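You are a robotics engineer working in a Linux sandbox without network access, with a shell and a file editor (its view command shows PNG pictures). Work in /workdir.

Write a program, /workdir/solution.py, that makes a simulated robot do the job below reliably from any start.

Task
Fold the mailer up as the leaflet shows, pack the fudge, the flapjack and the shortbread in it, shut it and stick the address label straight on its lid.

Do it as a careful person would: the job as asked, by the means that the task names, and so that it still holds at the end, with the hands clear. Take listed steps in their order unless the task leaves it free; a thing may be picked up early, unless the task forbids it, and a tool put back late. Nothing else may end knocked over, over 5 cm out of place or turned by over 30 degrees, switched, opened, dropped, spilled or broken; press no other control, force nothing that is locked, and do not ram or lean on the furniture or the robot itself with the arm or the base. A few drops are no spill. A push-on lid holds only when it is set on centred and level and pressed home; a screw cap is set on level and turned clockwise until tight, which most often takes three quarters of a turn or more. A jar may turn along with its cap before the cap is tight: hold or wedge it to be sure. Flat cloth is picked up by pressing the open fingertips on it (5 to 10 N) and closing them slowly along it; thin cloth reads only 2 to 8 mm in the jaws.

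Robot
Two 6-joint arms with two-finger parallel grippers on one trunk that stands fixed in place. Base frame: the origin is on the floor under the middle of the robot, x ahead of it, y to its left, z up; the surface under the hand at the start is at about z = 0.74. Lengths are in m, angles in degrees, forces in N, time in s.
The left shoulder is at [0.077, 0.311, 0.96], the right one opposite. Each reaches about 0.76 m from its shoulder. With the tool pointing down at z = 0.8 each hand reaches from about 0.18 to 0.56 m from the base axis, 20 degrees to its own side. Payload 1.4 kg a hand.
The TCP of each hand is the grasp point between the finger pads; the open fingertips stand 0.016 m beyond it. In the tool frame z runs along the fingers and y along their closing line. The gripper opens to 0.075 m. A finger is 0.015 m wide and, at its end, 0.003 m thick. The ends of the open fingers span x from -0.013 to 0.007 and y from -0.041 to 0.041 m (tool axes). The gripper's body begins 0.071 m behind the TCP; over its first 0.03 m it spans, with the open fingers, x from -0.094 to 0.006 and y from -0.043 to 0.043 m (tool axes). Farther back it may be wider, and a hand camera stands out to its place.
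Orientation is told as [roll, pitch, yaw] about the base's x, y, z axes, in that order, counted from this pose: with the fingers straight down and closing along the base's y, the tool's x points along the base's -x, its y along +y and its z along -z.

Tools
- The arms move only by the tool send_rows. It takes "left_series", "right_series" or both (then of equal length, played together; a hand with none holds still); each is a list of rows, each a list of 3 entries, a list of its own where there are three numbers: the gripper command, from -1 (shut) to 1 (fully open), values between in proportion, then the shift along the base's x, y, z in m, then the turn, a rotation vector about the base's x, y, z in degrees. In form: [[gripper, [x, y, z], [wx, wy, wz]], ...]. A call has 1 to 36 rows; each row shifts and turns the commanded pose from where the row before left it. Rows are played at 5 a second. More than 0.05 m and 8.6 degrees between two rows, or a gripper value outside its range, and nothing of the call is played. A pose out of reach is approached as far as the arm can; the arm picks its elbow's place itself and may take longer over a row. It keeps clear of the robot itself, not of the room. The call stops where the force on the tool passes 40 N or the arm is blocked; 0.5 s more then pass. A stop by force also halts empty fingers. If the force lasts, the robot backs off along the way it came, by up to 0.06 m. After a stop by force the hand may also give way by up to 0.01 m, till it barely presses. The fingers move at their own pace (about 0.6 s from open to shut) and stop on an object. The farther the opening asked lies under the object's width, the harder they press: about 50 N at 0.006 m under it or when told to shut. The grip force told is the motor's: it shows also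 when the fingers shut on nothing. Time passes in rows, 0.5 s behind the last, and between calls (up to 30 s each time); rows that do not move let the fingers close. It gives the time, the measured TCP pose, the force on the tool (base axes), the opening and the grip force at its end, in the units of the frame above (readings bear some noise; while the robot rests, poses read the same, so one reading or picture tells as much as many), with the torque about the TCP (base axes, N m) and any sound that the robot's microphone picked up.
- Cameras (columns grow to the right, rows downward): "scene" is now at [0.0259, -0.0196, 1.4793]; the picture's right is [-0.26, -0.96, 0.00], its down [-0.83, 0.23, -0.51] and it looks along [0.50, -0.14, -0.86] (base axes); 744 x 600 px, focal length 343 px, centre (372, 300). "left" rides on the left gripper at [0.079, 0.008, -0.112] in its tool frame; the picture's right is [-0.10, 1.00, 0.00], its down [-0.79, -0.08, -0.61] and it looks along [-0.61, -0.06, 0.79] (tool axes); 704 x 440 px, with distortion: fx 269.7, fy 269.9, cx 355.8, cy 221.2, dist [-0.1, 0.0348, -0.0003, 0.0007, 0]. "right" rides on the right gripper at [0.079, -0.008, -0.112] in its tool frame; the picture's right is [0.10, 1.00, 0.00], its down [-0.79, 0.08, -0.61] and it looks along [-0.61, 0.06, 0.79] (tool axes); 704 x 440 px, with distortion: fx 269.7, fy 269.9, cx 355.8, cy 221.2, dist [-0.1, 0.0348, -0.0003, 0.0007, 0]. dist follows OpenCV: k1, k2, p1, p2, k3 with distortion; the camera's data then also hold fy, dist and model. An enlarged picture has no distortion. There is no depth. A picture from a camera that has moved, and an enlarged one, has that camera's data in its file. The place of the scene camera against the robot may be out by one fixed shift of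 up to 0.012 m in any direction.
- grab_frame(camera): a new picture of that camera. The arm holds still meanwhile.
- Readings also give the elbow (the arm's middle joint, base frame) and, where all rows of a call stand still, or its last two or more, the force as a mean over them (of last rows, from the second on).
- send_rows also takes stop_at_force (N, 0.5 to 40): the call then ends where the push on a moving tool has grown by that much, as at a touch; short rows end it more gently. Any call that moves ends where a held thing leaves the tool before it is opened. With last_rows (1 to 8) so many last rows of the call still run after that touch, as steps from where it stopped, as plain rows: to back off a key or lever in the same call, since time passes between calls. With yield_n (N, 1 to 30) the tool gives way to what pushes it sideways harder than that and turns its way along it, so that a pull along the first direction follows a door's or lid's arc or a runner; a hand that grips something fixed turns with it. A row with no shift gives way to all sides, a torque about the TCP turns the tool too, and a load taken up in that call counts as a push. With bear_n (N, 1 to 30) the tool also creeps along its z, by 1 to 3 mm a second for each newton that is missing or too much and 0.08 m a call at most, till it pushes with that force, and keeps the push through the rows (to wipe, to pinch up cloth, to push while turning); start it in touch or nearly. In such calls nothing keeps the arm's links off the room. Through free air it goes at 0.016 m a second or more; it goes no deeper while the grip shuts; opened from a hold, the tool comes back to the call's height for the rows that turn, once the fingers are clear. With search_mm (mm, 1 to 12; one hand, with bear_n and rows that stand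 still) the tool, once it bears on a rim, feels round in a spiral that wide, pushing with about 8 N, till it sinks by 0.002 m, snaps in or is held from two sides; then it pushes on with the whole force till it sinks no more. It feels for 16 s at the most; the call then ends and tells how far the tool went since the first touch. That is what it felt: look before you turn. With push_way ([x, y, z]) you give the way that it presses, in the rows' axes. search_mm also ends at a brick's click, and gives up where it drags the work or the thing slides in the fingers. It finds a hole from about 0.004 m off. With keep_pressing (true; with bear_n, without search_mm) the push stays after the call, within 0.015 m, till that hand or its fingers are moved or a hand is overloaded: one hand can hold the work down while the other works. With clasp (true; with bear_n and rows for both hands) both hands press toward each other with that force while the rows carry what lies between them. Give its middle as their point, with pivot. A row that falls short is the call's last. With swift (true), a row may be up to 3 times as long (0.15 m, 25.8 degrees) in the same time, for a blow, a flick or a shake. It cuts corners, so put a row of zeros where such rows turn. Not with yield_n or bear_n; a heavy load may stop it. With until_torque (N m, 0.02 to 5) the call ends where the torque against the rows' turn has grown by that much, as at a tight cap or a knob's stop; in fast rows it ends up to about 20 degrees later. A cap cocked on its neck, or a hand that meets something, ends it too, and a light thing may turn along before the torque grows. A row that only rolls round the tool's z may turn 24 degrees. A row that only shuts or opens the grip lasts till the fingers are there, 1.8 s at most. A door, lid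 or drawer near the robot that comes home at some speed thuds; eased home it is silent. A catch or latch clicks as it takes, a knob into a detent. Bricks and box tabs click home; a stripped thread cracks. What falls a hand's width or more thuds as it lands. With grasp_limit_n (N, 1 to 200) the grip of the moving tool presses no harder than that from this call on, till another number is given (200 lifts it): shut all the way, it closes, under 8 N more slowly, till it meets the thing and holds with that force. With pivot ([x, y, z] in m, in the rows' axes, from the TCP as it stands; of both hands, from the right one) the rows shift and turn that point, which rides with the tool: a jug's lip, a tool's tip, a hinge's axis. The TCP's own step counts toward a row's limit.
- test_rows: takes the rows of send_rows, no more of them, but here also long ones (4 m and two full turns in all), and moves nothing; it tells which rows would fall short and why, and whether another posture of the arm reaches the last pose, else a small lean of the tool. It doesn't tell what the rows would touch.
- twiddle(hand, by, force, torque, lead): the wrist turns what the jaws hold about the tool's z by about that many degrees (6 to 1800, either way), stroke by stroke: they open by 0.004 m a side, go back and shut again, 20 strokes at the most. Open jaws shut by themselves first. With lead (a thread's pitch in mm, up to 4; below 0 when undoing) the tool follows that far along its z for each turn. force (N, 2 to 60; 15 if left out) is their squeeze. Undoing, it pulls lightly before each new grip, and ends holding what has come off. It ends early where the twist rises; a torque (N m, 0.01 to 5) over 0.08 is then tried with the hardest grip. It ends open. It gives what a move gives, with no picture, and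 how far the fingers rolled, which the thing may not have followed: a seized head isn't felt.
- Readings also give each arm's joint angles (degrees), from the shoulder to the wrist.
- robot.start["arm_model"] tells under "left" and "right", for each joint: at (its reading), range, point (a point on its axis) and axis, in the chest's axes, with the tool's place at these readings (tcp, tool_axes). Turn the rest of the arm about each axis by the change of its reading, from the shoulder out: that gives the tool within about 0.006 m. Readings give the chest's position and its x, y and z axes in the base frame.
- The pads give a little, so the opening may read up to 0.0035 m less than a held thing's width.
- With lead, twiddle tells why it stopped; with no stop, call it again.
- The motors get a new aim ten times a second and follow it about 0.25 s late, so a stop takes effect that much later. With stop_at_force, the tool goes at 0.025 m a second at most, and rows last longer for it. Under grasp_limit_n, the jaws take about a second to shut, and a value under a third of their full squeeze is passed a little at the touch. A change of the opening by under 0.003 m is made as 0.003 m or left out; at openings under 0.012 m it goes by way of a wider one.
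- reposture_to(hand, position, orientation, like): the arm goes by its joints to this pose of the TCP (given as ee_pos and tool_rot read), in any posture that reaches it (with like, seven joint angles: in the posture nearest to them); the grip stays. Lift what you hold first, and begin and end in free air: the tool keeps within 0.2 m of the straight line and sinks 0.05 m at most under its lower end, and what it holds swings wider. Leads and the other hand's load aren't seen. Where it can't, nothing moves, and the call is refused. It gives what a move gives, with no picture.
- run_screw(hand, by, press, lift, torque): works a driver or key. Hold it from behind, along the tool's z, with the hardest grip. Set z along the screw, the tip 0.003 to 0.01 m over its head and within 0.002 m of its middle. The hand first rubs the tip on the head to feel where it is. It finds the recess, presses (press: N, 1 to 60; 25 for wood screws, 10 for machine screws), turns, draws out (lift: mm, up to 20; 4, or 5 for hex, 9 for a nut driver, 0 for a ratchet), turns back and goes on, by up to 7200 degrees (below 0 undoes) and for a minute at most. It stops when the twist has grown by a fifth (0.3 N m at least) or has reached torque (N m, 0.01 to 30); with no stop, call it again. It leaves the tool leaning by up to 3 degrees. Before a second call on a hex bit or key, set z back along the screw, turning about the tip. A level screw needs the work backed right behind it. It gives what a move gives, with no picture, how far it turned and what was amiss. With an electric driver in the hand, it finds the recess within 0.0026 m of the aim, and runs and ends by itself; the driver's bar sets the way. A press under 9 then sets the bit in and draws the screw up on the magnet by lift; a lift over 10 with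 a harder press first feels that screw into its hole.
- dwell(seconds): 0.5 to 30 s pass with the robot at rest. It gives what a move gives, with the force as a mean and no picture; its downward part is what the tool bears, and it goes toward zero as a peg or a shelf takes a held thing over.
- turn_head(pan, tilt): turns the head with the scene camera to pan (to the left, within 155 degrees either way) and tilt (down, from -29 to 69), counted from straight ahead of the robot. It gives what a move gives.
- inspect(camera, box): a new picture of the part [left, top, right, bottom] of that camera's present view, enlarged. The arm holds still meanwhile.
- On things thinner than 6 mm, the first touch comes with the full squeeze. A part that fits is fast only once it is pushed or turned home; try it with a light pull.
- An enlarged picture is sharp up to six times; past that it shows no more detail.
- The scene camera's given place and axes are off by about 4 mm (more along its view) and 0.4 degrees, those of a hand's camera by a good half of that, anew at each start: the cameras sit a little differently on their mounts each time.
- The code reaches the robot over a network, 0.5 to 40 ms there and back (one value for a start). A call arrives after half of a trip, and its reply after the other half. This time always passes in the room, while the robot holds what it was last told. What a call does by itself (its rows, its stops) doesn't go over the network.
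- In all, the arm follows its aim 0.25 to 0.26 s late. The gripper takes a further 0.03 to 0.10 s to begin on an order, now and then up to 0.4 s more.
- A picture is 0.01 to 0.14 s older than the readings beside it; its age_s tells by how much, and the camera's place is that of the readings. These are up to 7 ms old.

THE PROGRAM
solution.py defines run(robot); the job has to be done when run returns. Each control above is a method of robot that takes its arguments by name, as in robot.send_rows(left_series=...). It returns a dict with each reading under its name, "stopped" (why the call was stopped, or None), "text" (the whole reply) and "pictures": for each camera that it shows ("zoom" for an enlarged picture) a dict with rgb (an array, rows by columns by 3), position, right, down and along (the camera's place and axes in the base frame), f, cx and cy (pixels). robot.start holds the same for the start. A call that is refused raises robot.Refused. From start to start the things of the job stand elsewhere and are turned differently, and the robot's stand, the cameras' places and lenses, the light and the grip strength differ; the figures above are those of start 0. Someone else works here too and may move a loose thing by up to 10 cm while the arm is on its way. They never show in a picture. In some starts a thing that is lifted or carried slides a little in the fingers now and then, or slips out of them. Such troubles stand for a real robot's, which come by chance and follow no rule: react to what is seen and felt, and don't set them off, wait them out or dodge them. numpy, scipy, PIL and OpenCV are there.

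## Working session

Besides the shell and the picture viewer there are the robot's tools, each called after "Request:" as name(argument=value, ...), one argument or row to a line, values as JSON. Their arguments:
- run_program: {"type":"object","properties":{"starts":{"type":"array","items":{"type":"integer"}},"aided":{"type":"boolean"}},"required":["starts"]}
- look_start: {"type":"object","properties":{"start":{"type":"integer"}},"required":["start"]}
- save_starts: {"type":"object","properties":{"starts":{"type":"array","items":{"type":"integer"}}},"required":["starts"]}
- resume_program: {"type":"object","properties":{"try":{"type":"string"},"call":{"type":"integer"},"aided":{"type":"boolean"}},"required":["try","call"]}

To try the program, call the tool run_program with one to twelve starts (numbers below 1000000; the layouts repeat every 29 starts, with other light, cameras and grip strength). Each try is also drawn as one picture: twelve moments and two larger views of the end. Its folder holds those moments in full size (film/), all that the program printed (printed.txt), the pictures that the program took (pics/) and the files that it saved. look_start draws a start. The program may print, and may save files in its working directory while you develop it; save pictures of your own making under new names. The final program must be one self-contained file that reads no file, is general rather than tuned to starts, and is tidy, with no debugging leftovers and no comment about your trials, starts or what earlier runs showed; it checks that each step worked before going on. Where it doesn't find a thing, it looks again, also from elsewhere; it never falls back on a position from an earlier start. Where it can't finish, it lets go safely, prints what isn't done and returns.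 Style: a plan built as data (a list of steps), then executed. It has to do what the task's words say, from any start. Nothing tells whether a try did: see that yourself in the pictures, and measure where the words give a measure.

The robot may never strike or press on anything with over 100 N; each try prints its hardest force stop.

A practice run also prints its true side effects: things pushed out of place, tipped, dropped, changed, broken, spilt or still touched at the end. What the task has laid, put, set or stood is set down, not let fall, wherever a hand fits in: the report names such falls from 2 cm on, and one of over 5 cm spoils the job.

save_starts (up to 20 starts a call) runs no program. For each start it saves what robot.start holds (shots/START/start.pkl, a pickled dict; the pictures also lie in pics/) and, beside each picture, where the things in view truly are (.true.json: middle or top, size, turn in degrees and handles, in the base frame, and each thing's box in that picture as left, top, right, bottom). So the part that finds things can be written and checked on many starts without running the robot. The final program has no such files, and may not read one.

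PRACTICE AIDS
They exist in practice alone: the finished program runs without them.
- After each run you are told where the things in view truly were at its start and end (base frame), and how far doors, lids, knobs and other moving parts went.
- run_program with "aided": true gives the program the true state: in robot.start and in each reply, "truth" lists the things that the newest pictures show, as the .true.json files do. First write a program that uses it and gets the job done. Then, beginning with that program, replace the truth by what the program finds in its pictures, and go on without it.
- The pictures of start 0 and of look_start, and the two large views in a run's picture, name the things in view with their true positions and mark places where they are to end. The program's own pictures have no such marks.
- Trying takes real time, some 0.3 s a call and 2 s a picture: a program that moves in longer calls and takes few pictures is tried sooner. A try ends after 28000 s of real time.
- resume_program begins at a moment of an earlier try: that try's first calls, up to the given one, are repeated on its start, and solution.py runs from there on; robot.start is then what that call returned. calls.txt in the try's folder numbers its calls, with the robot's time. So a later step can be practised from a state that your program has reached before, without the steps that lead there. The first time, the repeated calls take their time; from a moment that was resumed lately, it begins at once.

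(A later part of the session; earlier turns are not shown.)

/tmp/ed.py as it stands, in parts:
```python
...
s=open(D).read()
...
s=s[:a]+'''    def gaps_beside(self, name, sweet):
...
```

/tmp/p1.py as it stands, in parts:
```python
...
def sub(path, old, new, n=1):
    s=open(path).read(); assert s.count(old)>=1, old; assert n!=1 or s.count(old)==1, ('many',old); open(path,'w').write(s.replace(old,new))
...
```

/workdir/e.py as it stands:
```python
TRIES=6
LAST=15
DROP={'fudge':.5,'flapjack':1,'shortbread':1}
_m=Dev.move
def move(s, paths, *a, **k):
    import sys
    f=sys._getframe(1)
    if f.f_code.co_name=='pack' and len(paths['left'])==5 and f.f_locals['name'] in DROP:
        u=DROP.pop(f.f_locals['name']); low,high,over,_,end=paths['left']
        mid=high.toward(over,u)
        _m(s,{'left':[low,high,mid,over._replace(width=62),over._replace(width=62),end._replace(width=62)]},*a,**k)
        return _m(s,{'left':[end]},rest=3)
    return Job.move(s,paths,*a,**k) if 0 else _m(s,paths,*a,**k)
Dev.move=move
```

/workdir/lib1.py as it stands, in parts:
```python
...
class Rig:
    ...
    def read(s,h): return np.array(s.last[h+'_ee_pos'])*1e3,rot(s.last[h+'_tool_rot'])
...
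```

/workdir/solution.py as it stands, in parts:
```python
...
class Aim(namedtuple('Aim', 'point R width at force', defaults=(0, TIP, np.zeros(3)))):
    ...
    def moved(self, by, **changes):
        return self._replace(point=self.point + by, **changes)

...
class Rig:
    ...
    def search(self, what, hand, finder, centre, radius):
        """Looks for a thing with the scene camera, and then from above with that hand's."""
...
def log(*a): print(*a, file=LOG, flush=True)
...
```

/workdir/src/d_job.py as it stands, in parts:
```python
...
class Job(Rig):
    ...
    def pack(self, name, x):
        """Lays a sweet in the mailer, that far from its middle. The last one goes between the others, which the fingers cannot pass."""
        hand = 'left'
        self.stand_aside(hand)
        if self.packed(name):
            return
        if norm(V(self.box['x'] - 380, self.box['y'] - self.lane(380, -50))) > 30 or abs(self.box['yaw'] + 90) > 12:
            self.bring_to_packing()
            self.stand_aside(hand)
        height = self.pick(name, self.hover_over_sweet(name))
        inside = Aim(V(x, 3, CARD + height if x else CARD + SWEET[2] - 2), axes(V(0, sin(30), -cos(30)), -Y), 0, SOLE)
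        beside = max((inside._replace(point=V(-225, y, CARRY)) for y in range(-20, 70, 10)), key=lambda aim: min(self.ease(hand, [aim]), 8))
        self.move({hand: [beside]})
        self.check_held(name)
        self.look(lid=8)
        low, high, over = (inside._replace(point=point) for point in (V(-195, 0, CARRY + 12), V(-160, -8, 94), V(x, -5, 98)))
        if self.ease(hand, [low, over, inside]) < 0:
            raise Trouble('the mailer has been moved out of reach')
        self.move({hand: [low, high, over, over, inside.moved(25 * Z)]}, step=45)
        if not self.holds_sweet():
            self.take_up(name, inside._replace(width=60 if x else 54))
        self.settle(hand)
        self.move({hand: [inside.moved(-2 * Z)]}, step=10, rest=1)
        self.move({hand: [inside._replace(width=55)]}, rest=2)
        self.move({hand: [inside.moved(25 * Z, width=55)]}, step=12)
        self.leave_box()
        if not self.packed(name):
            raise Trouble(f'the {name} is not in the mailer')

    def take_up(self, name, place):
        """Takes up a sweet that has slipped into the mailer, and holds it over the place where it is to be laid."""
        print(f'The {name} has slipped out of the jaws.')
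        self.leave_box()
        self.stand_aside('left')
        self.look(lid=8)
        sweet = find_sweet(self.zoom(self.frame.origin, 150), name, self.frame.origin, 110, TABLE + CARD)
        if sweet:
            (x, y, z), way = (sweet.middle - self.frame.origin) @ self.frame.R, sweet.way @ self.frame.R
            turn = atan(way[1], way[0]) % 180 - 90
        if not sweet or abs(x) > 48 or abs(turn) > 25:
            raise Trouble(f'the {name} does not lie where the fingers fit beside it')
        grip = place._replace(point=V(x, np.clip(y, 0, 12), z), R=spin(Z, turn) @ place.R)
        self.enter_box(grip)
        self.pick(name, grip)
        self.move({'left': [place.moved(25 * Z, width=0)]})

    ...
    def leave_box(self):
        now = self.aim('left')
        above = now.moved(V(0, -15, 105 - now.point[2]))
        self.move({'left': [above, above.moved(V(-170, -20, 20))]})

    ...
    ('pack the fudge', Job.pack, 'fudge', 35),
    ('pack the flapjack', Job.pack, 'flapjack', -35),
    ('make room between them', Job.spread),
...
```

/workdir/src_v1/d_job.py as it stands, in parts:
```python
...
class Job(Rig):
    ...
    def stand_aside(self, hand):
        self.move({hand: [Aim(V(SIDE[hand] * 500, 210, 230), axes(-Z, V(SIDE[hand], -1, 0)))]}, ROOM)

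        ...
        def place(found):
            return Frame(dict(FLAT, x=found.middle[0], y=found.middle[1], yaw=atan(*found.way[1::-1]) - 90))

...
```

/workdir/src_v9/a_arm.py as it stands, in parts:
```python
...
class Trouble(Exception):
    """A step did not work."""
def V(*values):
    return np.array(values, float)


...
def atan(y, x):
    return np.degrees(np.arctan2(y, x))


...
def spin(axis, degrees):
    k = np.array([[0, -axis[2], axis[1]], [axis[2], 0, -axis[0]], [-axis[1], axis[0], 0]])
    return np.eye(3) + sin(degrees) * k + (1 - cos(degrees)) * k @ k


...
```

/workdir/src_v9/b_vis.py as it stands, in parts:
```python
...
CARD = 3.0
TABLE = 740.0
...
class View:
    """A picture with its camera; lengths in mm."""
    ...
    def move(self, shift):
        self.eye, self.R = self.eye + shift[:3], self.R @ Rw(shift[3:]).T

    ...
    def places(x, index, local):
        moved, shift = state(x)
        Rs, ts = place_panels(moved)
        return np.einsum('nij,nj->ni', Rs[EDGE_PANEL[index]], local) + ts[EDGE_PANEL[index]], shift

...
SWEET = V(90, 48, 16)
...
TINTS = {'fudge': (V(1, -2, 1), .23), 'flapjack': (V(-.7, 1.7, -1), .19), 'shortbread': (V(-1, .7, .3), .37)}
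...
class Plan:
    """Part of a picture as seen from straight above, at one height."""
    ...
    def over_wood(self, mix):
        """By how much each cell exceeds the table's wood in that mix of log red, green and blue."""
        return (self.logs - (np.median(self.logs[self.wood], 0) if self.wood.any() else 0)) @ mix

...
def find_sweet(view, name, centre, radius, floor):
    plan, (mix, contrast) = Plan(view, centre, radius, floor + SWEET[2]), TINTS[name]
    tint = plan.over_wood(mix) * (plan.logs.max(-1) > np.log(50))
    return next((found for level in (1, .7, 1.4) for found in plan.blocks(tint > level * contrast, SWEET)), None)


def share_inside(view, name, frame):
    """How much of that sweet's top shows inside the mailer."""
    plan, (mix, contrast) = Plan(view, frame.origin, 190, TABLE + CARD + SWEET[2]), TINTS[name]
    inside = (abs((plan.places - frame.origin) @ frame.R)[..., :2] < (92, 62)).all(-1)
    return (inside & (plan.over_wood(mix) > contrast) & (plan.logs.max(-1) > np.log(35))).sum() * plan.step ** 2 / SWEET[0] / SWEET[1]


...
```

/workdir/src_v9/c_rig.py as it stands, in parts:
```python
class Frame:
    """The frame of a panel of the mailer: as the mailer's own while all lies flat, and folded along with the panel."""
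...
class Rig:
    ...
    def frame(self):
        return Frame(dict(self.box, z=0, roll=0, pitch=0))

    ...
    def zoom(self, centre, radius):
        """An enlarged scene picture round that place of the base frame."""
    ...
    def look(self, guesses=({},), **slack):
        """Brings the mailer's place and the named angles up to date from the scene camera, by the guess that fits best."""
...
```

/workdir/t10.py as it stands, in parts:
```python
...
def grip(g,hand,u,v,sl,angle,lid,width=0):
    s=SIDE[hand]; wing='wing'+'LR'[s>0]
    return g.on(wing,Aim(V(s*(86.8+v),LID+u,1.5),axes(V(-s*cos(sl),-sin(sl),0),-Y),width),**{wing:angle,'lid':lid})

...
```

```bash
cd /workdir && sed -n 60,210p src/a_arm.py; sed -n '/def recover/,/^$/p' src/*.py; sed -n '/def settle/,/^$/p' src/*.py;  sed -n '/def stand_aside/,/^$/p' src/*.py; sed -n '/    def move(self, paths/,/^$/p' src/*.py
```

```text
def wof(R):
    return Rotation.from_matrix(R).as_rotvec(degrees=True)


def axes(z, x):
    """Tool axes with the fingers along z and the hand's camera toward x."""
    z = unit(z)
    x = unit(x - z * (x @ z))
    return np.c_[x, cross(z, x), z]


# ---------------------------------------------------------------- the arms
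UPPER_ARM, FOREARM, WRIST, HAND, HAND_OFFSET = 264, 252.2, 73.9, 166.1, 44.7
JOINT_RANGE = np.array([[-148, 173], [-88, 118], [2, 175], [-87, 87], [3, 177], [-117, 117]])
SERVO = V(80, 80, 80, 20, 10, 10) * 1e3 * np.pi / 180      # N mm for each degree of lag
GEARS = V(40, 40, 40, 2.5, 2.5, 2.5) * 1e3                 # N mm for each degree that the motors do not read
STRETCH = 14                                               # this near its full reach the arm is not where it reads
TRUNK = V(164, 869)                                        # the hands keep ahead of this x or above this z
UPRIGHT = np.diag([-1., 1, -1])                            # the tool's axes where its readings are zero
TIP = V(-2, 0, 16)
OPEN = 75


def arm_shape(hand, p, R):
    """Joint angles, spare reach, and a point and an axis for each joint, with the TCP at p."""
    s, z = SIDE[hand], R[:, 2]
    root, knuckle = V(60, -300 * s, 960), p - z * HAND - R[:, 0] * HAND_OFFSET
    pan = atan(knuckle[1] - root[1], knuckle[0] - root[0])
    ahead, left = V(cos(pan), sin(pan), 0), V(-sin(pan), cos(pan), 0)
    u = unit(z - left * (z @ left))
    shoulder, wrist = root + 20 * ahead, knuckle - u * WRIST
    r, height = (wrist - shoulder) @ ahead, wrist[2] - shoulder[2]
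    spare = UPPER_ARM + FOREARM - np.hypot(r, height)
    span = min(np.hypot(r, height), UPPER_ARM + FOREARM - 1e-3)
    rise = atan(height, r) + np.degrees(np.arccos(np.clip((UPPER_ARM ** 2 + span ** 2 - FOREARM ** 2) / (2 * UPPER_ARM * span), -1, 1)))
    elbow = shoulder + UPPER_ARM * (ahead * cos(rise) + Z * sin(rise))
    dip = atan(elbow[2] - wrist[2], (wrist - elbow) @ ahead)
    k = cross(u, left)
    joints = V(s * pan, 90 - rise, 13.8 + rise + dip, atan(-u[2], u @ ahead) - dip - 13.76,
               90 - s * np.degrees(np.arcsin(np.clip(z @ left, -1, 1))), s * atan(R[:, 0] @ cross(k, z), -R[:, 0] @ k))
    return joints, spare, np.array([root, shoulder, elbow, wrist, knuckle, knuckle]), np.array([Z, left, left, left, k, z])


def jacobian(hand, p, R, point):
    """Shift of the point and turn of the tool for a degree of each joint."""
    _, _, points, directions = arm_shape(hand, p, R)
    return np.r_[np.cross(directions, point - points).T * np.pi / 180, directions.T]


def bent(hand, p, R, change):
    """The pose after each joint has turned by so many degrees."""
    _, _, points, directions = arm_shape(hand, p, R)
    for point, direction, angle in reversed(list(zip(points, directions, change))):
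        turn = spin(direction, angle)
        p, R = point + turn @ (p - point), turn @ R
    return p, R


class Aim(namedtuple('Aim', 'point R width at force', defaults=(0, TIP, np.zeros(3)))):
    """The tool's point `at` is to lie at `point`, with axes R and that opening, and to push with `force`."""

    def tcp(self):
        return self.point - self.R @ self.at

    def about(self, at):
        return self._replace(point=self.tcp() + self.R @ at, at=at)

    def moved(self, by, **changes):
        return self._replace(point=self.point + by, **changes)

    def toward(self, other, u):
        start = self.about(other.at)
        return Aim(start.point + u * (other.point - start.point), Rw(u * wof(other.R @ self.R.T)) @ self.R,
                   self.width + u * (other.width - self.width), other.at, self.force + u * (other.force - self.force))


class Arm:
    """Keeps apart where a hand truly is, what its motors read and what they are told."""

    def __init__(self, hand, reading):
        self.hand = hand
        self.offsets, self.mount, self.trim = np.zeros(6), np.zeros(6), np.zeros(6)
        self.aim = Aim(np.zeros(3), np.eye(3), reading[hand + '_gripper_width'] * 1e3)
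        self.take(reading)
        self.rebase()
        self.relax()

    def take(self, reading):
        turn = Rotation.from_euler('xyz', reading[self.hand + '_tool_rot'], degrees=True).as_matrix()
        self.read = np.array(reading[self.hand + '_ee_pos']) * 1e3, turn @ UPRIGHT
        self.width = reading[self.hand + '_gripper_width'] * 1e3
        self.squeeze = reading[self.hand + '_grasp_force']
        self.force = np.array(reading[self.hand + '_force'])
        self.joints = list(reading[self.hand + '_joint angles'])

    def rebase(self):
        """After a stop the motors are told about what they read."""
        self.told, self.adrift = self.read, True

    def relax(self):
        self.aim, self.trim = self.now()._replace(force=np.zeros(3)), np.zeros(6)

    def torques(self, aim):
        return jacobian(self.hand, aim.tcp(), aim.R, aim.point)[:3].T @ aim.force * 180 / np.pi

    def now(self, at=None):
        """Where the hand truly is."""
        at = self.aim.at if at is None else at
        load = self.torques(self.aim) / GEARS if self.aim.force.any() else 0
        p, R = bent(self.hand, *self.read, self.offsets - load)
        return self.aim._replace(point=p + R @ at, R=R, at=at)

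    def order(self, aim):
        """The pose to tell the motors, so that the hand truly meets the aim and pushes as it says; the wrist may give up a few degrees."""
        s = SIDE[self.hand]
        p, R = bent(self.hand, aim.tcp(), aim.R, self.trim - self.offsets + self.torques(aim) * (1 / SERVO + 1 / GEARS))
        for _ in range(3):
            joints = arm_shape(self.hand, p, R)[0]
            over = np.clip(np.clip(joints, *JOINT_RANGE.T) - joints, -4, 4) * V(0, 0, 0, 1, -s, s)
            if over.any():
                eased = bent(self.hand, p, R, over)[1]
                p, R = p + (R - eased) @ aim.at, eased
        return p, R

    def ease(self, aim):
        """How far the aim lies inside the arm's reach, its joints' ranges and the room that the trunk leaves it; roughly in degrees."""
        (p, R), s = self.order(aim), SIDE[self.hand]
        told, spare, _, _ = arm_shape(self.hand, p, R)
        joints = np.array([told, arm_shape(self.hand, aim.tcp(), aim.R)[0] - self.offsets * V(s, 1, 1, 1, -s, s)] if aim.force.any() else told)
        half = max(43, aim.width / 2 + 32)
        hull = p + np.array([(x, y, z) for x, y, z in ((-94, half, -71), (6, half, -71), (-94, 43, -101), (107, 16, -118)) for y in (y, -y)]) @ R.T
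        return min((spare - STRETCH) / 2, (joints - JOINT_RANGE[:, 0]).min(), (JOINT_RANGE[:, 1] - joints).min(), (hull[:, ::2] - TRUNK).max(1).min() / 1.5)

    def between(self, a, b, u):
        """The aim part of the way from a to b. Wide turns go as the joints would, which keeps the wrist in its range."""
        aim, s = a.toward(b, u), SIDE[self.hand]
        if u < 1 and norm(wof(b.R @ a.R.T)) > 35:
            change = arm_shape(self.hand, b.tcp(), b.R)[0] - arm_shape(self.hand, a.tcp(), a.R)[0]
            return aim._replace(R=bent(self.hand, a.tcp(), a.R, u * change * V(s, 1, 1, 1, -s, s))[1])
        return aim

    def miss(self):
        now = self.now()
        return np.r_[self.aim.point - now.point, wof(self.aim.R @ now.R.T)]

    def retrim(self):
        J = jacobian(self.hand, self.aim.tcp(), self.aim.R, self.aim.point) * V(1, 1, 1, 3, 3, 3)[:, None]
        self.trim = np.clip(self.trim + .8 * np.linalg.solve(J.T @ J + .2 * np.eye(6), J.T @ (self.miss() * V(1, 1, 1, 3, 3, 3))), -4, 4)


    def recover(self):
        """Lets go of everything, and finds out how the mailer lies."""
        holders, self.grips = self.grips, {}
        for hand in holders:
            self.withdraw(OTHER[hand], OPEN)
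            with suppress(Trouble):
                self.release_front(hand)
        if self.holds_sweet():
            with suppress(Trouble):
                self.move({'left': [self.now('left', SOLE).moved((CARD - self.now('left', SOLE).point[2]) * Z)]}, step=10, stop_at_force=15)
        for hand in SIDE:
            self.withdraw(hand, 16)
        for hand in SIDE:
            with suppress(Trouble):
                self.park(hand)
        if self.rolled:
            self.look()
        elif self.blocks:
            self.look([{}] + FRONT_GUESSES + [dict(front=65.)], front=6, back=8, bearL=10, bearR=10)

    def settle(self, *hands, within=1.5):
        """Takes out what the hands hang short of their aims."""
        for _ in range(3):
            off = [hand for hand in hands if norm(self.arm[hand].miss() * V(1, 1, 1, 2, 2, 2)) > within]
            if not off:
                return
            for hand in off:
                self.arm[hand].retrim()
            self.move({hand: [ROOM.into(self.arm[hand].aim)] for hand in off}, ROOM, rest=1)

    def stand_aside(self, *hands):
        self.forget_trim(*hands)
        self.move({hand: [Aim(V(SIDE[hand] * 500, 210, 230), axes(-Z, V(SIDE[hand], -1, 0)))] for hand in hands}, ROOM)

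    def move(self, paths, frame=None, step=35, turn=7, rest=0, **options):
        """Leads each hand through its aims, both in time with each other; step and turn are the most for one row."""
        frame = frame or self.frame
        aims = {hand: [self.arm[hand].aim] for hand in paths}
        for k in range(max(map(len, paths.values()))):
            legs = {hand: (aims[hand][-1], frame.out(path[min(k, len(path) - 1)])) for hand, path in paths.items()}
            count = int(np.ceil(max(max(norm(b.point - a.about(b.at).point) / step, norm(wof(b.R @ a.R.T)) / turn, ramp(a, b), .1) for a, b in legs.values())))
            for hand, (a, b) in legs.items():
                aims[hand] += [self.arm[hand].between(a, b, (j + 1) / count) for j in range(count)]
        queue = [dict(zip(aims, now)) for now in zip(*aims.values())][1:]
        queue += queue[-1:] * rest
        while queue:
            rows, done = self.rows(queue)
            reply = self.take(self.robot.send_rows(**{hand + '_series': [row[hand] for row in rows] for hand in queue[0]}, **options))
            stop = reply['stopped'] or ('out of reach' in reply['text'] and 'out of reach')
            if stop:
                row = re.search(r'row (\d+)', reply['text'])
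                done = done[:int(row.group(1)) if row else 1]
            for hand, arm in self.arm.items():
                arm.aim = queue[done[-1]].get(hand, arm.aim)
                if stop:
                    arm.rebase()
                elif hand in queue[0]:
                    arm.told = arm.order(arm.aim)
            queue = queue[done[-1] + 1:]
            short = re.findall(r'short by ([\d.]+) m and ([\d.]+) deg', reply['text'])
            slight = stop == 'out of reach' and short and (np.array(short, float) < (.008, 7)).all()
            if stop and not slight and 'left the tool' not in stop:
                for arm in self.arm.values():
                    arm.relax()
                raise Trouble('the arm was stopped: ' + stop)
        if any(not self.arm[hand].aim.width and not 1 < self.arm[hand].width < 6 for hand in self.grips):
            raise Trouble('the mailer is not in the jaws')
```

```bash
cd /workdir && python3 - <<'E'
import glob,re,numpy as np
rows=[]
for d in sorted(glob.glob('runs/1[01][0-9]_*')):
    try: L=open(d+'/log.txt',errors='ignore').read().split('\n')
    except: continue
    src=open(d+'/solution.py').read().split('\n')
    ln=[i+1 for i,l in enumerate(src) if 'grip, grip.moved(-22 * Z)' in l]
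    if not ln: continue
    for l in L:
        m=re.search(r'pick:%d l \[([^\]]*)\]\[[^\]]*\] F\[([^\]]*)\]'%ln[0],l)
        if m: rows.append((float(m.group(1).split()[2]),float(m.group(2).split()[2])))
r=np.array(rows); print(len(r)); print(np.percentile(r[:,0],[0,1,2,5,25,50,75,95,99,100])); print(np.percentile(r[:,1],[0,1,2,5,25,50,75,95,99,100]))
print(r[np.argsort(r[:,0])][:12].tolist())
E
grep -n "^SWEET\|^BOARD\|^CARRY\|^SOLE\|^CARD\|BOARD.*=\|SWEET =" src/*.py | head
```

```text
140
[ 0.     5.634  8.886  9.99  11.9   12.7   13.525 15.11  19.91  25.2  ]
[ 0.    3.    3.    4.    6.    8.   12.25 25.   26.61 31.  ]
[[0.0, 0.0], [5.4, 11.0], [6.0, 10.0], [9.7, 7.0], [9.8, 5.0], [9.8, 5.0], [9.8, 3.0], [10.0, 7.0], [10.2, 7.0], [10.3, 4.0], [10.4, 12.0], [10.5, 5.0]]
src/b_vis.py:2:CARD = 3.0
src/b_vis.py:245:SWEET = V(90, 48, 16)
src/b_vis.py:246:BOARD = 8.0
src/d_job.py:9:CARRY = 42                  # the fingers' height with a sweet, just clear of the other sweets
src/d_job.py:12:SOLE = V(.7, 0, 18.5)       # on the level of the fingers' lowest corner, under the middle of a sweet that is held at 30 degrees
src/d_job.py:453:        others = [find_sweet(view, other, sweet.middle, 150, TABLE + BOARD) for other in TINTS if other != name]
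```

```bash
cd /workdir && cat /tmp/p1.py; cp -r src src_v10_wip 2>/dev/null; python3 - <<'E'
exec(open('/tmp/p1.py').read())
B='/workdir/src/b_vis.py'
sub(B,'''def share_inside(view, name, frame):
    """How much of that sweet's top shows inside the mailer."""
    plan, (mix, contrast) = Plan(view, frame.origin, 190, TABLE + CARD + SWEET[2]), TINTS[name]
    inside = (abs((plan.places - frame.origin) @ frame.R)[..., :2] < (92, 62)).all(-1)
    return (inside & (plan.over_wood(mix) > contrast) & (plan.logs.max(-1) > np.log(35))).sum() * plan.step ** 2 / SWEET[0] / SWEET[1]
''','''def tint_inside(view, name, frame):
    """The plan of the mailer, and the cells of it where that sweet's top shows."""
    plan, (mix, contrast) = Plan(view, frame.origin, 190, TABLE + CARD + SWEET[2]), TINTS[name]
    inside = (abs((plan.places - frame.origin) @ frame.R)[..., :2] < (92, 62)).all(-1)
    return plan, inside & (plan.over_wood(mix) > contrast) & (plan.logs.max(-1) > np.log(35))


def share_inside(view, name, frame):
    plan, mask = tint_inside(view, name, frame)
    return mask.sum() * plan.step ** 2 / SWEET[0] / SWEET[1]


def find_inside(view, name, frame):
    """Middle and turn of a sweet that lies flat in the mailer, in the mailer's frame. The front wall hides its near end."""
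    plan, mask = tint_inside(view, name, frame)
    mask = cv2.morphologyEx(cv2.morphologyEx(np.uint8(mask), cv2.MORPH_OPEN, np.ones((2, 2))), cv2.MORPH_CLOSE, np.ones((5, 5)))
    for outline in cv2.findContours(mask, cv2.RETR_EXTERNAL, cv2.CHAIN_APPROX_NONE)[0]:
        points = (plan.places[outline[:, 0, 1], outline[:, 0, 0]] - frame.origin) @ frame.R
        turn = min(np.arange(-40, 41), key=lambda turn: np.ptp(points @ spin(Z, turn)[:, 0]))
        across, along, height = (points @ spin(Z, turn)).T
        if abs(np.ptp(across) - SWEET[1]) < 6 and np.ptp(along) > SWEET[1]:
            return spin(Z, turn) @ V((across.min() + across.max()) / 2, along.max() - SWEET[0] / 2, height[0] - SWEET[2] / 2), turn
''')
sub(D,'''        sweet = find_sweet(self.zoom(self.frame.origin, 150), name, self.frame.origin, 110, TABLE + CARD)
        if sweet:
            (x, y, z), way = (sweet.middle - self.frame.origin) @ self.frame.R, sweet.way @ self.frame.R
            turn = atan(way[1], way[0]) % 180 - 90
        if not sweet or abs(x) > 48 or abs(turn) > 25:
            raise Trouble(f'the {name} does not lie where the fingers fit beside it')
        grip = place._replace(point=V(x, np.clip(y, 0, 12), z), R=spin(Z, turn) @ place.R)
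''','''        found = find_inside(self.zoom(self.frame.origin, 190), name, self.frame)
        if not found or abs(found[0][0]) > 48:
            raise Trouble(f'the {name} does not lie where the fingers fit beside it')
        (x, y, z), turn = found
        grip = place._replace(point=V(x, np.clip(y, 0, 12), z), R=spin(Z, turn) @ place.R)
''')
E
cat pk.py | head -40; sed -n 98,131p src/b_vis.py; sed -n '/^class Frame/,/^class /p' src/*.py | head -40; sed -n '/    def zoom/,/^$/p' src/c_rig.py
```

```text
import re
def sub(path, old, new, n=1):
    s=open(path).read(); assert s.count(old)>=1, old; assert n!=1 or s.count(old)==1, ('many',old); open(path,'w').write(s.replace(old,new))
A,C,D='src/a_arm.py','src/c_rig.py','src/d_job.py'
import sys,glob,pickle,numpy as np
np.set_printoptions(precision=1,suppress=True)
for r in sys.argv[2:]:
  for nn in sys.argv[1].split(','):
    for f in sorted(glob.glob(f'runs/{r}*/state_{nn}.pkl')):
        n,d=pickle.load(open(f,'rb')); b=d['box']
        tr=[l for l in open(f.rsplit('/',1)[0]+'/log.txt') if l.startswith('== saved '+nn)][-1].split('M(')[1].split(')')[0]
        print(f.split('/')[1],nn,n,'est %.1f %.1f %.1f'%(b['x'],b['y'],b['yaw']),'true',tr,*[a['trim'] for a in d['arm'].values()])
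class View:
    """A picture with its camera; lengths in mm."""

    def __init__(self, pic):
        self.eye = np.array(pic['position']) * 1e3
        u, _, w = np.linalg.svd(np.array([pic['right'], pic['down'], pic['along']], float))
        self.R = u @ w
        self.f = V(pic['f'], pic.get('fy') or pic['f'])
        self.centre = V(pic['cx'], pic['cy']) - .5
        self.dist = pic['dist'] if pic.get('dist') is not None else [0] * 5
        self.rgb = np.asarray(pic['rgb'])
        c = np.log(cv2.GaussianBlur(np.float32(self.rgb), (0, 0), .7) + 6)
        self.light, self.warm = c @ np.float32([.35, .5, .15]), c[..., 0] - c[..., 2]

    def project(self, points, shift=np.zeros(6)):
        d = (points - self.eye - shift[:3]) @ (self.R @ Rw(shift[3:]).T).T
        z = np.maximum(d[..., 2], 1)
        x, y = np.clip(d[..., 0] / z, -5, 5), np.clip(d[..., 1] / z, -5, 5)
        k1, k2, p1, p2, k3 = self.dist
        r2 = x * x + y * y
        s = 1 + r2 * (k1 + r2 * (k2 + r2 * k3))
        return np.stack([x * s + 2 * p1 * x * y + p2 * (r2 + 2 * x * x), y * s + p1 * (r2 + 2 * y * y) + 2 * p2 * x * y], -1) * self.f + self.centre

    def move(self, shift):
        self.eye, self.R = self.eye + shift[:3], self.R @ Rw(shift[3:]).T

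    def inside(self, uv, margin=4):
        return (uv > margin).all(-1) & (uv < V(*self.rgb.shape[1::-1]) - margin - 1).all(-1)

    def sample(self, image, uv):
        uv = np.float32(uv).reshape(len(uv), -1, 2)
        return cv2.remap(image, uv[..., 0], uv[..., 1], cv2.INTER_LINEAR, borderMode=cv2.BORDER_REPLICATE)


class Frame:
    """The frame of a panel of the mailer: as the mailer's own while all lies flat, and folded along with the panel."""

    def __init__(self, box, panel='base'):
        self.R, middle = (each[NAMES.index(panel)] for each in place_panels(box))
        self.origin = middle - self.R[:, 2] * CARD / 2

    def out(self, aim):
        return aim._replace(point=self.origin + self.R @ aim.point, R=self.R @ aim.R, force=self.R @ aim.force)

    def into(self, aim):
        return aim._replace(point=(aim.point - self.origin) @ self.R, R=self.R.T @ aim.R, force=aim.force @ self.R)


def frame_at(x, y, yaw=-90):
    return Frame(dict(FLAT, x=x, y=y, yaw=yaw))


def ramp(a, b):
    """The rows over which a push is built up, so that the hand touches gently."""
    return (min(norm(b.force), 9) - norm(a.force)) / 2.3


def clearance(points, blocks):
    """How near these points, with z counted from the table, come to those blocks."""
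    least = np.inf
    for middle, way, size in blocks:
        beside = abs((points - middle) @ np.c_[way, cross(Z, way)]) - size[:2] / 2
        least = min(least, np.maximum(beside.max(1), points[:, 2] - size[2]).min())
    return least


ROOM = frame_at(0, 0)
Block = namedtuple('Block', 'middle way size')      # a thing that stands on the table; its size along its way, across it and up
# Hand poses for calibration: distance ahead, distance aside, height, lean aside, lean ahead, roll.
LOOKOUTS = ((410, 110, 145, 40, 10, 235), (340, 155, 125, 35, -20, 215), (420, 130, 130, -10, -10, 190),
            (385, 185, 130, 40, 10, 100), (310, 150, 145, 10, -25, 65))


class Rig:
    def zoom(self, centre, radius):
        """An enlarged scene picture round that place of the base frame."""
        wide = View(self.overview)
        u, v = wide.project(centre)
        half = min(wide.f[0] * radius / ((centre - wide.eye) @ wide.R[2]), 290)
        u, v = np.clip(u, half * 1.24, wide.rgb.shape[1] - half * 1.24), np.clip(v, half, wide.rgb.shape[0] - half)
        view = View(self.robot.inspect(camera='scene', box=[int(u - half * 1.24), int(v - half), int(u + half * 1.24), int(v + half)])['pictures']['zoom'])
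        view.move(self.scene_shift)
        return view
```

```bash
cd /workdir && cat > t25.py <<'E'
import glob,pickle,json,re,sys
exec(''.join(open('src/'+f).read() for f in('a_arm.py','b_vis.py','c_rig.py','d_job.py')))
np.set_printoptions(precision=1,suppress=True)
def load(f):
    j=json.load(open(f[:-4]+'.json')); j['rgb']=cv2.imread(f)[...,::-1].copy(); return j
for r in sys.argv[1:]:
  for d in sorted(glob.glob(f'runs/{r}_*')):
    L=open(d+'/log.txt',errors='ignore').read().split('\n')
    zs=sorted(glob.glob(d+'/pics/*zoom.png'),key=lambda f:int(f.split('/')[-1].split('_')[0]))
    zl=[i for i,l in enumerate(L) if re.match(r'\d+\s+zoom',l)]
    if len(zs)!=len(zl): print(d,'mismatch',len(zs),len(zl)); continue
    out=[]
    for nn,name in(('12','fudge'),('13','flapjack')):
        try: n,s=pickle.load(open(d+f'/state_{nn}.pkl','rb'))
        except: continue
        k=[i for i,l in enumerate(L) if l.startswith('== saved '+nn)][-1]
        j=max(j for j,i in enumerate(zl) if i<k)
        v=View(load(zs[j])); v.move(s['scene_shift'])
        f=find_inside(v,name,Frame(s['box']))
        t=re.search(name[:3]+r'\(([^)]*)\)',L[k])
        out.append(f"{name[:3]} {f and (f[0],int(f[1]))} true {t and t.group(1)}".replace('array',''))
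    print(d[5:],*out)
E
python3 t25.py 122 116 115 2>&1 | tail -30
```

```text
runs/122_start256 mismatch 29 28
116_start22 fud (([31.8,  4.7, 11. ]), 1) true 34 2 10|1 t0 fla (([-36.5,  12.7,  11. ]), 0) true -34 12 10|-1 t0
116_start235 fud (([34. ,  0.4, 11. ]), 0) true 36 -3 10|-1 t0 fla (([-36.4,   7. ,  11. ]), 0) true -35 6 10|-1 t0
116_start248 fud (([32.5, -2.4, 11. ]), 0) true 35 -4 10|-1 t0 fla (([-36.5,  -1. ,  11. ]), 0) true -34 -1 10|0 t0
116_start252 fud (([34.,  2., 11.]), 0) true 37 -0 10|0 t0 fla (([-36.9,   8.4,  11. ]), -1) true -35 6 10|0 t0
116_start253 fud (([29.7,  7.9, 11. ]), 3) true 32 5 10|3 t0 fla (([-40.5,   6.9,  11. ]), -1) true -39 5 10|-1 t0
116_start254 fud (([32.5,  3.6, 11. ]), 0) true 34 2 10|0 t0 fla (([-35.1,  13.7,  11. ]), -4) true -34 10 10|-3 t0
116_start255 fud (([32.5,  3.5, 11. ]), 0) true 35 1 10|0 t0 fla (([-36.2,   9.9,  11. ]), -1) true -35 7 10|-1 t0
116_start256 fud (([32.5, -2.5, 11. ]), 0) true 35 -4 10|-1 t0 fla (([-35.7,   2. ,  11. ]), 0) true -35 1 10|0 t0
116_start257 fud (([34. ,  3.4, 11. ]), 0) true 37 1 10|0 t0 fla (([-33.5,   6.7,  11. ]), 0) true -31 5 10|0 t0
116_start258 fud (([35.5,  6.3, 11. ]), 0) true 36 3 10|0 t0 fla (([-34.9,  10. ,  11. ]), -2) true -34 9 10|-2 t0
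116_start259 fud (([34. ,  3.4, 11. ]), 0) true 37 2 10|0 t0 fla (([-35. ,   2.3,  11. ]), 0) true -32 1 10|0 t0
116_start260 fud (([34.2,  4.9, 11. ]), 0) true 36 3 10|0 t0 fla (([-32. ,   8.3,  11. ]), 0) true -31 7 10|-1 t0
```

```bash
cd /workdir && ./mk 116_start256 11
```

```text
resume 116_start256 219
```

Request:
resume_program(
  try="116_start256",
  call=219,
  aided=true,
)

```text
start 256: the program ran to its end; ended at 588 s after 125 calls; force stops 0; side effects: bake flapjack was dropped, not set down; bake shortbread was dropped, not set down; flapjack was let fall 9 cm into its place; shortbread was let fall 8 cm into its place; picture: runs/123_start256/film.png
truly, at the start (base frame, m): mailer middle [0.371, 0.006, 0.741], turned -69.0 degrees; fudge middle [0.236, 0.362, 0.756], turned -93.0 degrees; mailer inside top [0.375, 0.007, 0.743], turned -69.0 degrees; flapjack middle [0.323, 0.362, 0.756], turned -90.0 degrees; shortbread middle [0.41, 0.362, 0.756], turned -87.0 degrees; address label middle [0.348, -0.354, 0.815], turned -85.0 degrees; mailer front wall middle [0.282, -0.028, 0.741], turned to 0.0 degrees (shut 90.0, open 0.0); mailer right front ear middle [0.326, -0.142, 0.741], turned to -0.0 degrees (shut 90.0, open 0.0); mailer left inner wall middle [0.298, 0.2, 0.741], turned to 0.0 degrees (shut 90.0, open 0.0); home bakes board middle [0.323, 0.362, 0.744], turned -90.0 degrees; mailer left wall top middle [0.312, 0.166, 0.741], turned to 0.0 degrees (shut 90.0, open 0.0); mailer left back ear middle [0.417, 0.154, 0.741], turned to 0.0 degrees (shut 90.0, open 0.0); mailer left outer wall middle [0.325, 0.13, 0.741], turned to 0.0 degrees (shut 90.0, open 0.0); mailer right outer wall middle [0.418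, -0.119, 0.741], turned to 0.0 degrees (shut 90.0, open 0.0); mailer left front ear middle [0.24, 0.087, 0.741], turned to -0.0 degrees (shut 90.0, open 0.0); mailer left lid wing middle [0.511, 0.178, 0.741], turned to 0.0 degrees (shut 90.0, open 0.0)
truly, at the end (base frame, m): mailer middle [0.391, -0.047, 0.741], turned -89.0 degrees; fudge middle [0.392, -0.11, 0.751], turned -180.0 degrees; mailer inside top [0.395, -0.047, 0.743], turned -89.0 degrees; flapjack middle [0.393, 0.009, 0.751], turned 180.0 degrees; shortbread middle [0.384, -0.042, 0.751], turned 0.0 degrees; address label middle [0.348, -0.354, 0.815], turned -85.0 degrees; label feeder middle [0.386, -0.351, 0.777], turned -85.0 degrees; mailer right lid wing middle [0.457, -0.158, 0.871], turned to 0.5 degrees (shut 90.0, open 0.0); orange t-shirt middle [0.321, 0.561, 0.751], its own corners (two of the hem, then the upper outer ends) [[0.44, 0.585, 0.753], [0.438, 0.52, 0.749], [0.352, 0.491, 0.749], [0.353, 0.634, 0.751]], the middle of its top edge [0.446, 0.564, 0.748], 27% lying open; mailer right wall top middle [0.393, -0.142, 0.811], turned to 80.5 degrees (shut 90.0, open 0.0); mailer right front ear middle [0.359, -0.143, 0.775], turned to 89.6 degrees (shut 90.0, open 0.0); mailer right outer wall middle [0.393, -0.146, 0.776], turned to 89.7 degrees (shut 90.0, open 0.0); mailer right inner wall middle [0.393, -0.138, 0.778], turned to 98.8 degrees (shut 90.0, open 0.0); home bakes board middle [0.324, 0.362, 0.744], turned -90.0 degrees; mailer tuck flap middle [0.458, -0.046, 0.961], turned to -0.7 degrees (shut 90.0, open 0.0); mailer lid middle [0.455, -0.046, 0.87], turned to -1.0 degrees (shut 90.0, open 0.0)
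truly, parts that move: mailer front wall turns from 90 (shut) to 0 (open) degrees: 0 at the start, 0 to 90 on the way, 90 at the end; mailer right front ear turns from 90 (shut) to 0 (open) degrees: -0 at the start, -0 to 89.6 on the way, 89.6 at the end; mailer left inner wall turns from 90 (shut) to 0 (open) degrees: 0 at the start, 0 to 98.5 on the way, 98.5 at the end; mailer left wall top turns from 90 (shut) to 0 (open) degrees: 0 at the start, 0 to 80.8 on the way, 80.8 at the end; mailer left back ear turns from 90 (shut) to 0 (open) degrees: 0 at the start, 0 to 0 on the way, 0 at the end; mailer left outer wall turns from 90 (shut) to 0 (open) degrees: 0 at the start, 0 to 89.7 on the way, 89.7 at the end; mailer right outer wall turns from 90 (shut) to 0 (open) degrees: 0 at the start, 0 to 89.7 on the way, 89.7 at the end; mailer left front ear turns from 90 (shut) to 0 (open) degrees: -0 at the start, -0 to 89.6 on the way, 89.6 at the end
The fudge has slipped out of the jaws.
The flapjack has slipped out of the jaws.
The shortbread has slipped out of the jaws.
Trying to pack the shortbread: the fingers have not got past the shortbread.
```

```bash
cd /workdir && ./lz 123 1 200 | grep -av "find_sweet\|hover_over" | sed -E 's/M\([^)]*\)//' | head -90
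```

```text
 inside fudge 0.00
227 411s pick:1382 l [1.1 0. 1. ] F[ 2 -5 1] w72.0/0  
229 414s pick:1384 l [-1.9 -0.8 13.7] F[ 4 -9 30] w71.3/0  
230 415s pick:1389 l [-2.2 -1.8 1.2] F[ 0 -2 3] w72.0/0  
231 418s pick:1390 l [-0.1 -1.7 0.1] F[-1 0 0] w47.8/12  
232 418s pick:1393 l [-0.4 -0.6 -1.8] F[ 0 0 -3] w47.8/13  
233 422s pack:1422 l [-2.9 -1.4 -2.3] F[ 3 5 -1] w47.8/12  
 fit (374.7 -54.3|-90.0) lid=-2 q0.73 
235 425s pack:1428 l [0.6 1.4 2.1] F[2 0 3] w61.9/0  fud(2 -8 10|0) 
236 430s pack:1428 l [-1.4 1.4 -1.1] F[-2 -1 -1] w0.0/9  fud(2 -8 10|0) 
237 432s leave_box:1475 l [ 0.7 1.9 -3. ] F[7 5 0] w0.0/9  fud(2 -8 10|0) 
 fit (374.7 -54.3|-90.0) lid=-2 q0.72 
241 440s enter_box:1470 l [2.9 0.7 3. ] F[0 0 0] w59.8/0  fud(2 -8 10|0) 
242 441s pick:1382 l [2.5 1.9 3.5] F[-5 -4 2] w59.8/0  fud(2 -8 10|0) 
246 446s pick:1384 l [ 1.8 1.2 17.2] F[-2 -3 6] w59.8/0  fud(2 -7 10|0) 
247 446s pick:1389 l [-0.1 0.1 -3.2] F[2 1 0] w59.8/0  fud(2 -7 10|0) 
248 449s pick:1390 l [-0.5 -1.6 -3.3] F[-1 0 0] w47.8/14  fud(-1 -7 10|0) 
249 449s pick:1393 l [ -1.1 -2.5 -10.1] F[ 1 1 -5] w47.8/14  fud(-2 -8 34|0 t1) 
250 450s take_up:1452 l [ 0.4 -2.3 -4.5] F[-7 -3 2] w47.8/13  fud(33 -4 31|0) 
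254 454s pack:1432 l [1.2 1. 7.3] F[0 1 0] w47.8/13  fud(34 -2 15|0 t1) 
255 456s pack:1433 l [1.7 2. 6.3] F[-1 -1 0] w54.7/0  fud(34 -2 10|0) 
256 457s pack:1434 l [0.5 2.3 3. ] F[-5 -3 0] w54.7/0  fud(34 -2 10|0) 
257 459s leave_box:1475 l [-0.9 0.5 5. ] F[7 6 0] w54.7/0  fud(34 -2 10|0) 
 inside fudge 0.59
== saved 12 at call 258 459s  fud(34 -2 10|0) 
 inside flapjack 0.00
272 478s pick:1382 l [-0.1 1.8 -0.5] F[1 0 2] w72.0/0  fud(34 -2 10|0) 
274 481s pick:1384 l [ 0.1 -0.9 13.4] F[ 1 -4 15] w72.0/0  fud(34 -2 10|0) 
275 482s pick:1389 l [-0.7 -4.3 -0.8] F[0 1 0] w72.0/0  fud(34 -2 10|0) 
276 485s pick:1390 l [-0.7 -2.4 -0.5] F[1 2 0] w47.6/12  fud(34 -2 10|0) 
277 486s pick:1393 l [ 0. -3.9 0.3] F[ 0 0 -5] w47.6/12  fud(34 -2 10|0) 
278 489s pack:1422 l [-0.6 -3.1 0.3] F[1 0 1] w47.6/12  fud(34 -2 10|0) 
 fit (375.2 -54.4|-90.1) lid=-2 q0.73 
280 SOUND ['heard: thud'] ['heard']
280 492s pack:1428 l [3.5 0.9 3.7] F[4 3 2] w61.6/0 heard: thud  fud(34 -2 10|0) fla(-22 -7 10|-1) 
281 497s pack:1428 l [1.7 2. 1. ] F[ 2 0 -1] w0.0/12  fud(34 -2 10|0) fla(-22 -7 10|-1) 
282 499s leave_box:1475 l [-1.3 -3.9 -1. ] F[4 5 1] w0.0/11  fud(34 -2 10|0) fla(-22 -7 10|-1) 
 fit (375.2 -54.4|-90.1) lid=-2 q0.72 
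286 507s enter_box:1470 l [1.1 2.4 2.3] F[2 0 4] w60.0/0  fud(34 -2 10|0) fla(-22 -7 10|-1) 
287 508s pick:1382 l [1.3 1.6 3.1] F[0 0 3] w60.0/0  fud(34 -2 10|0) fla(-22 -7 10|-1) 
291 512s pick:1384 l [-0.6 -0.3 16.5] F[-6 -6 11] w59.8/0  fud(35 -1 10|0) fla(-22 -6 10|-1) 
292 513s pick:1389 l [-2.9 -2. -3.6] F[-2 -3 2] w59.8/0  fud(35 -1 10|0) fla(-22 -6 10|-1) 
293 516s pick:1390 l [-1.2 -3. -3.2] F[-1 0 1] w47.6/13  fud(35 -1 10|0) fla(-26 -6 10|-1) 
294 516s pick:1393 l [-4.3 -4.7 -8.1] F[ 0 0 -2] w47.6/14  fud(35 -1 10|0) fla(-29 -9 36|-1 t1) 
295 517s take_up:1452 l [-3.7 -3.1 -5.6] F[ 5 3 -1] w47.6/14  fud(35 -1 10|0) fla(-38 -5 30|-1 t1) 
299 521s pack:1432 l [2.2 1.8 5.3] F[ 0 0 -1] w47.6/14  fud(35 -1 10|0) fla(-33 1 14|-1 t1) 
300 522s pack:1433 l [2.3 2.6 3.2] F[ 0 0 -2] w54.7/0  fud(35 -1 10|0) fla(-33 1 10|-1) 
301 523s pack:1434 l [2.8 3. 1. ] F[-1 0 -2] w54.7/0  fud(35 -1 10|0) fla(-33 1 10|-1) 
302 526s leave_box:1475 l [0.5 3.8 4. ] F[4 8 1] w54.7/0  fud(35 -1 10|0) fla(-33 1 10|-1) 
 inside flapjack 0.49
== saved 13 at call 303 526s  fud(35 -1 10|0) fla(-33 1 10|-1) 
304 529s enter_box:1470 l [5.6 0.4 6.4] F[ 5 2 -1] w3.9/0  fud(35 -1 10|0) fla(-33 1 10|-1) 
308 533s spread:1460 l [1.1 1.6 3. ] F[0 1 1] w0.0/31  fud(35 -1 10|0) fla(-33 1 10|-1) 
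309 535s spread:1463 l [0.4 2.3 1.8] F[0 0 1] w46.0/0  fud(54 -1 10|0) fla(-54 1 10|-1) 
310 536s spread:1466 l [-0.7 -0.3 -4.5] F[ 2 2 -2] w41.9/0  fud(54 -1 10|0) fla(-54 1 10|-1) 
311 538s leave_box:1475 l [ 0.5 0.6 -2.1] F[5 6 0] w41.9/0  fud(54 -1 10|0) fla(-54 1 10|-1) 
== saved 14 at call 311 538s  fud(54 -1 10|0) fla(-54 1 10|-1) 
 inside shortbread 0.00
319 545s pick:1382 l [-1.2 2.3 4.9] F[-2 4 1] w71.5/0  fud(54 -1 10|0) fla(-54 1 10|-1) 
321 548s pick:1384 l [ 0.2 0.3 12.5] F[-1 -1 10] w71.5/0  fud(54 -1 10|0) fla(-54 1 10|-1) 
322 549s pick:1389 l [ 1. -1.7 -3.7] F[ 0 -1 2] w71.5/0  fud(54 -1 10|0) fla(-54 1 10|-1) 
323 552s pick:1390 l [ 1. -1.8 -3.8] F[ 1 -1 1] w47.6/14  fud(54 -1 10|0) fla(-54 1 10|-1) 
324 553s pick:1393 l [ 1.9 -2.7 -7.6] F[-2 3 -3] w47.6/14  fud(54 -1 10|0) fla(-54 1 10|-1) 
325 556s pack:1422 l [-0.2 -5.3 -6.1] F[ 2 3 -1] w47.6/14  fud(54 -1 10|0) fla(-54 1 10|-1) 
 fit (375.5 -54.7|-90.1) lid=-2 q0.71 
327 559s pack:1428 l [ 2.7 -3.6 -2.5] F[-6 -5 2] w61.6/0  fud(54 -1 10|0) fla(-54 1 10|-1) sho(-7 -8 18|0 t22) 
328 564s pack:1428 l [ 0.8 -2.6 -4.6] F[0 0 0] w0.0/16  fud(54 -1 10|0) fla(-54 1 10|-1) sho(-5 -7 10|-1) 
329 566s leave_box:1475 l [ 0.3 0.9 -6.1] F[4 4 0] w0.0/16  fud(54 -1 10|0) fla(-54 1 10|-1) sho(-5 -7 10|-1) 
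 fit (375.5 -54.7|-90.1) lid=-2 q0.70 
333 574s enter_box:1470 l [0.3 0.6 5.5] F[4 3 1] w54.3/0  fud(54 -1 10|0) fla(-54 1 10|-1) sho(-5 -7 10|-1) 
334 575s pick:1382 l [-0.1 0.5 5.1] F[1 0 2] w54.3/0  fud(54 -1 10|0) fla(-54 1 10|-1) sho(-5 -7 10|-1) 
336 578s pick:1384 l [ 1.4 1.1 30.8] F[-5 -7 15] w54.5/1  fud(53 -1 10|0) fla(-54 1 10|-1) sho(-6 -7 10|-1) 
!! step 15 pack the shortbread [('pack', 1430), ('take_up', 1451), ('pick', 1387)] Trouble('the fingers have not got past the shortbread')
 fit (376.5 -54.8|-90.3) lid=-2 q0.72 
 inside shortbread 0.44
== saved 15 at call 344 588s  fud(63 -0 10|-1) fla(-56 3 10|-1) sho(-5 -7 10|-1) 
```

```bash
cd /workdir && python3 - <<'E'
exec(open('/tmp/p1.py').read())
sub(D,"self.take_up(name, inside._replace(width=60 if x else 54))","self.take_up(name, inside._replace(width=60))")
sub(D,'''        """Takes up a sweet that has slipped into the mailer, and holds it over the place where it is to be laid."""
        print(f'The {name} has slipped out of the jaws.')
        self.leave_box()
        self.stand_aside('left')
        self.look(lid=8)
        found = find_inside(self.zoom(self.frame.origin, 190), name, self.frame)
        if not found or abs(found[0][0]) > 48:
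            raise Trouble(f'the {name} does not lie where the fingers fit beside it')
        (x, y, z), turn = found
''','''        """Takes up a sweet that has slipped into the mailer, where it is in the way of the next, and holds it over its place."""
        print(f'The {name} has slipped out of the jaws over the mailer.')
        self.leave_box()
        self.stand_aside('left')
        self.look(lid=8)
        found = find_inside(self.zoom(self.frame.origin, 190), name, self.frame)
        if not found or abs(found[0][0]) > 48 or not place.point[0]:
            raise Trouble(f'the {name} does not lie where the fingers fit beside it')
        (x, y, z), turn = found
''')
E
cp e.py e_drop.py; printf 'TRIES=6\nLAST=2\n' > e.py; ./mk; sed -n '/def grip_front/,/^$/p;/def raise_front/,/^$/p;/def hold_front/,/^$/p' src/d_job.py
```

```text
    def raise_front(self):
        """Tips the front wall up till it can be taken by its faces."""
        style = self.hover_over_front()
        for dip in (3, 3, 2.5, 3.5, 3, 2, 4, 3, 3):
            self.look_down(style[0], [{}] + FRONT_GUESSES, front=6)
            if self.box['front'] > 38:
                break
            self.tip_front(style, dip if self.box['front'] < 10 else 2)
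        self.move({style[0]: [self.aim(style[0]).moved(50 * Z)]})
        if self.box['front'] < 34:
            raise Trouble('the front wall does not come up')

    def grip_front(self, hand, x, z, lean):
        """Sets one fingertip in the front crease and closes the other on the wall, which stands it upright."""
        def pinch(*how):
            return self.wall_pinch(hand, x, z, lean, *how)

    def hold_front(self, hand, lean=32):
        """Has that hand hold the front wall, unless it does so firmly already."""
        if hand not in self.grips or self.arm[hand].squeeze < 25:
            self.free_front()
            self.look(front=5, back=10, lid=3)
            self.grip_front(hand, *((50, 40, 40) if self.rolled else (70, 13, lean)))
```

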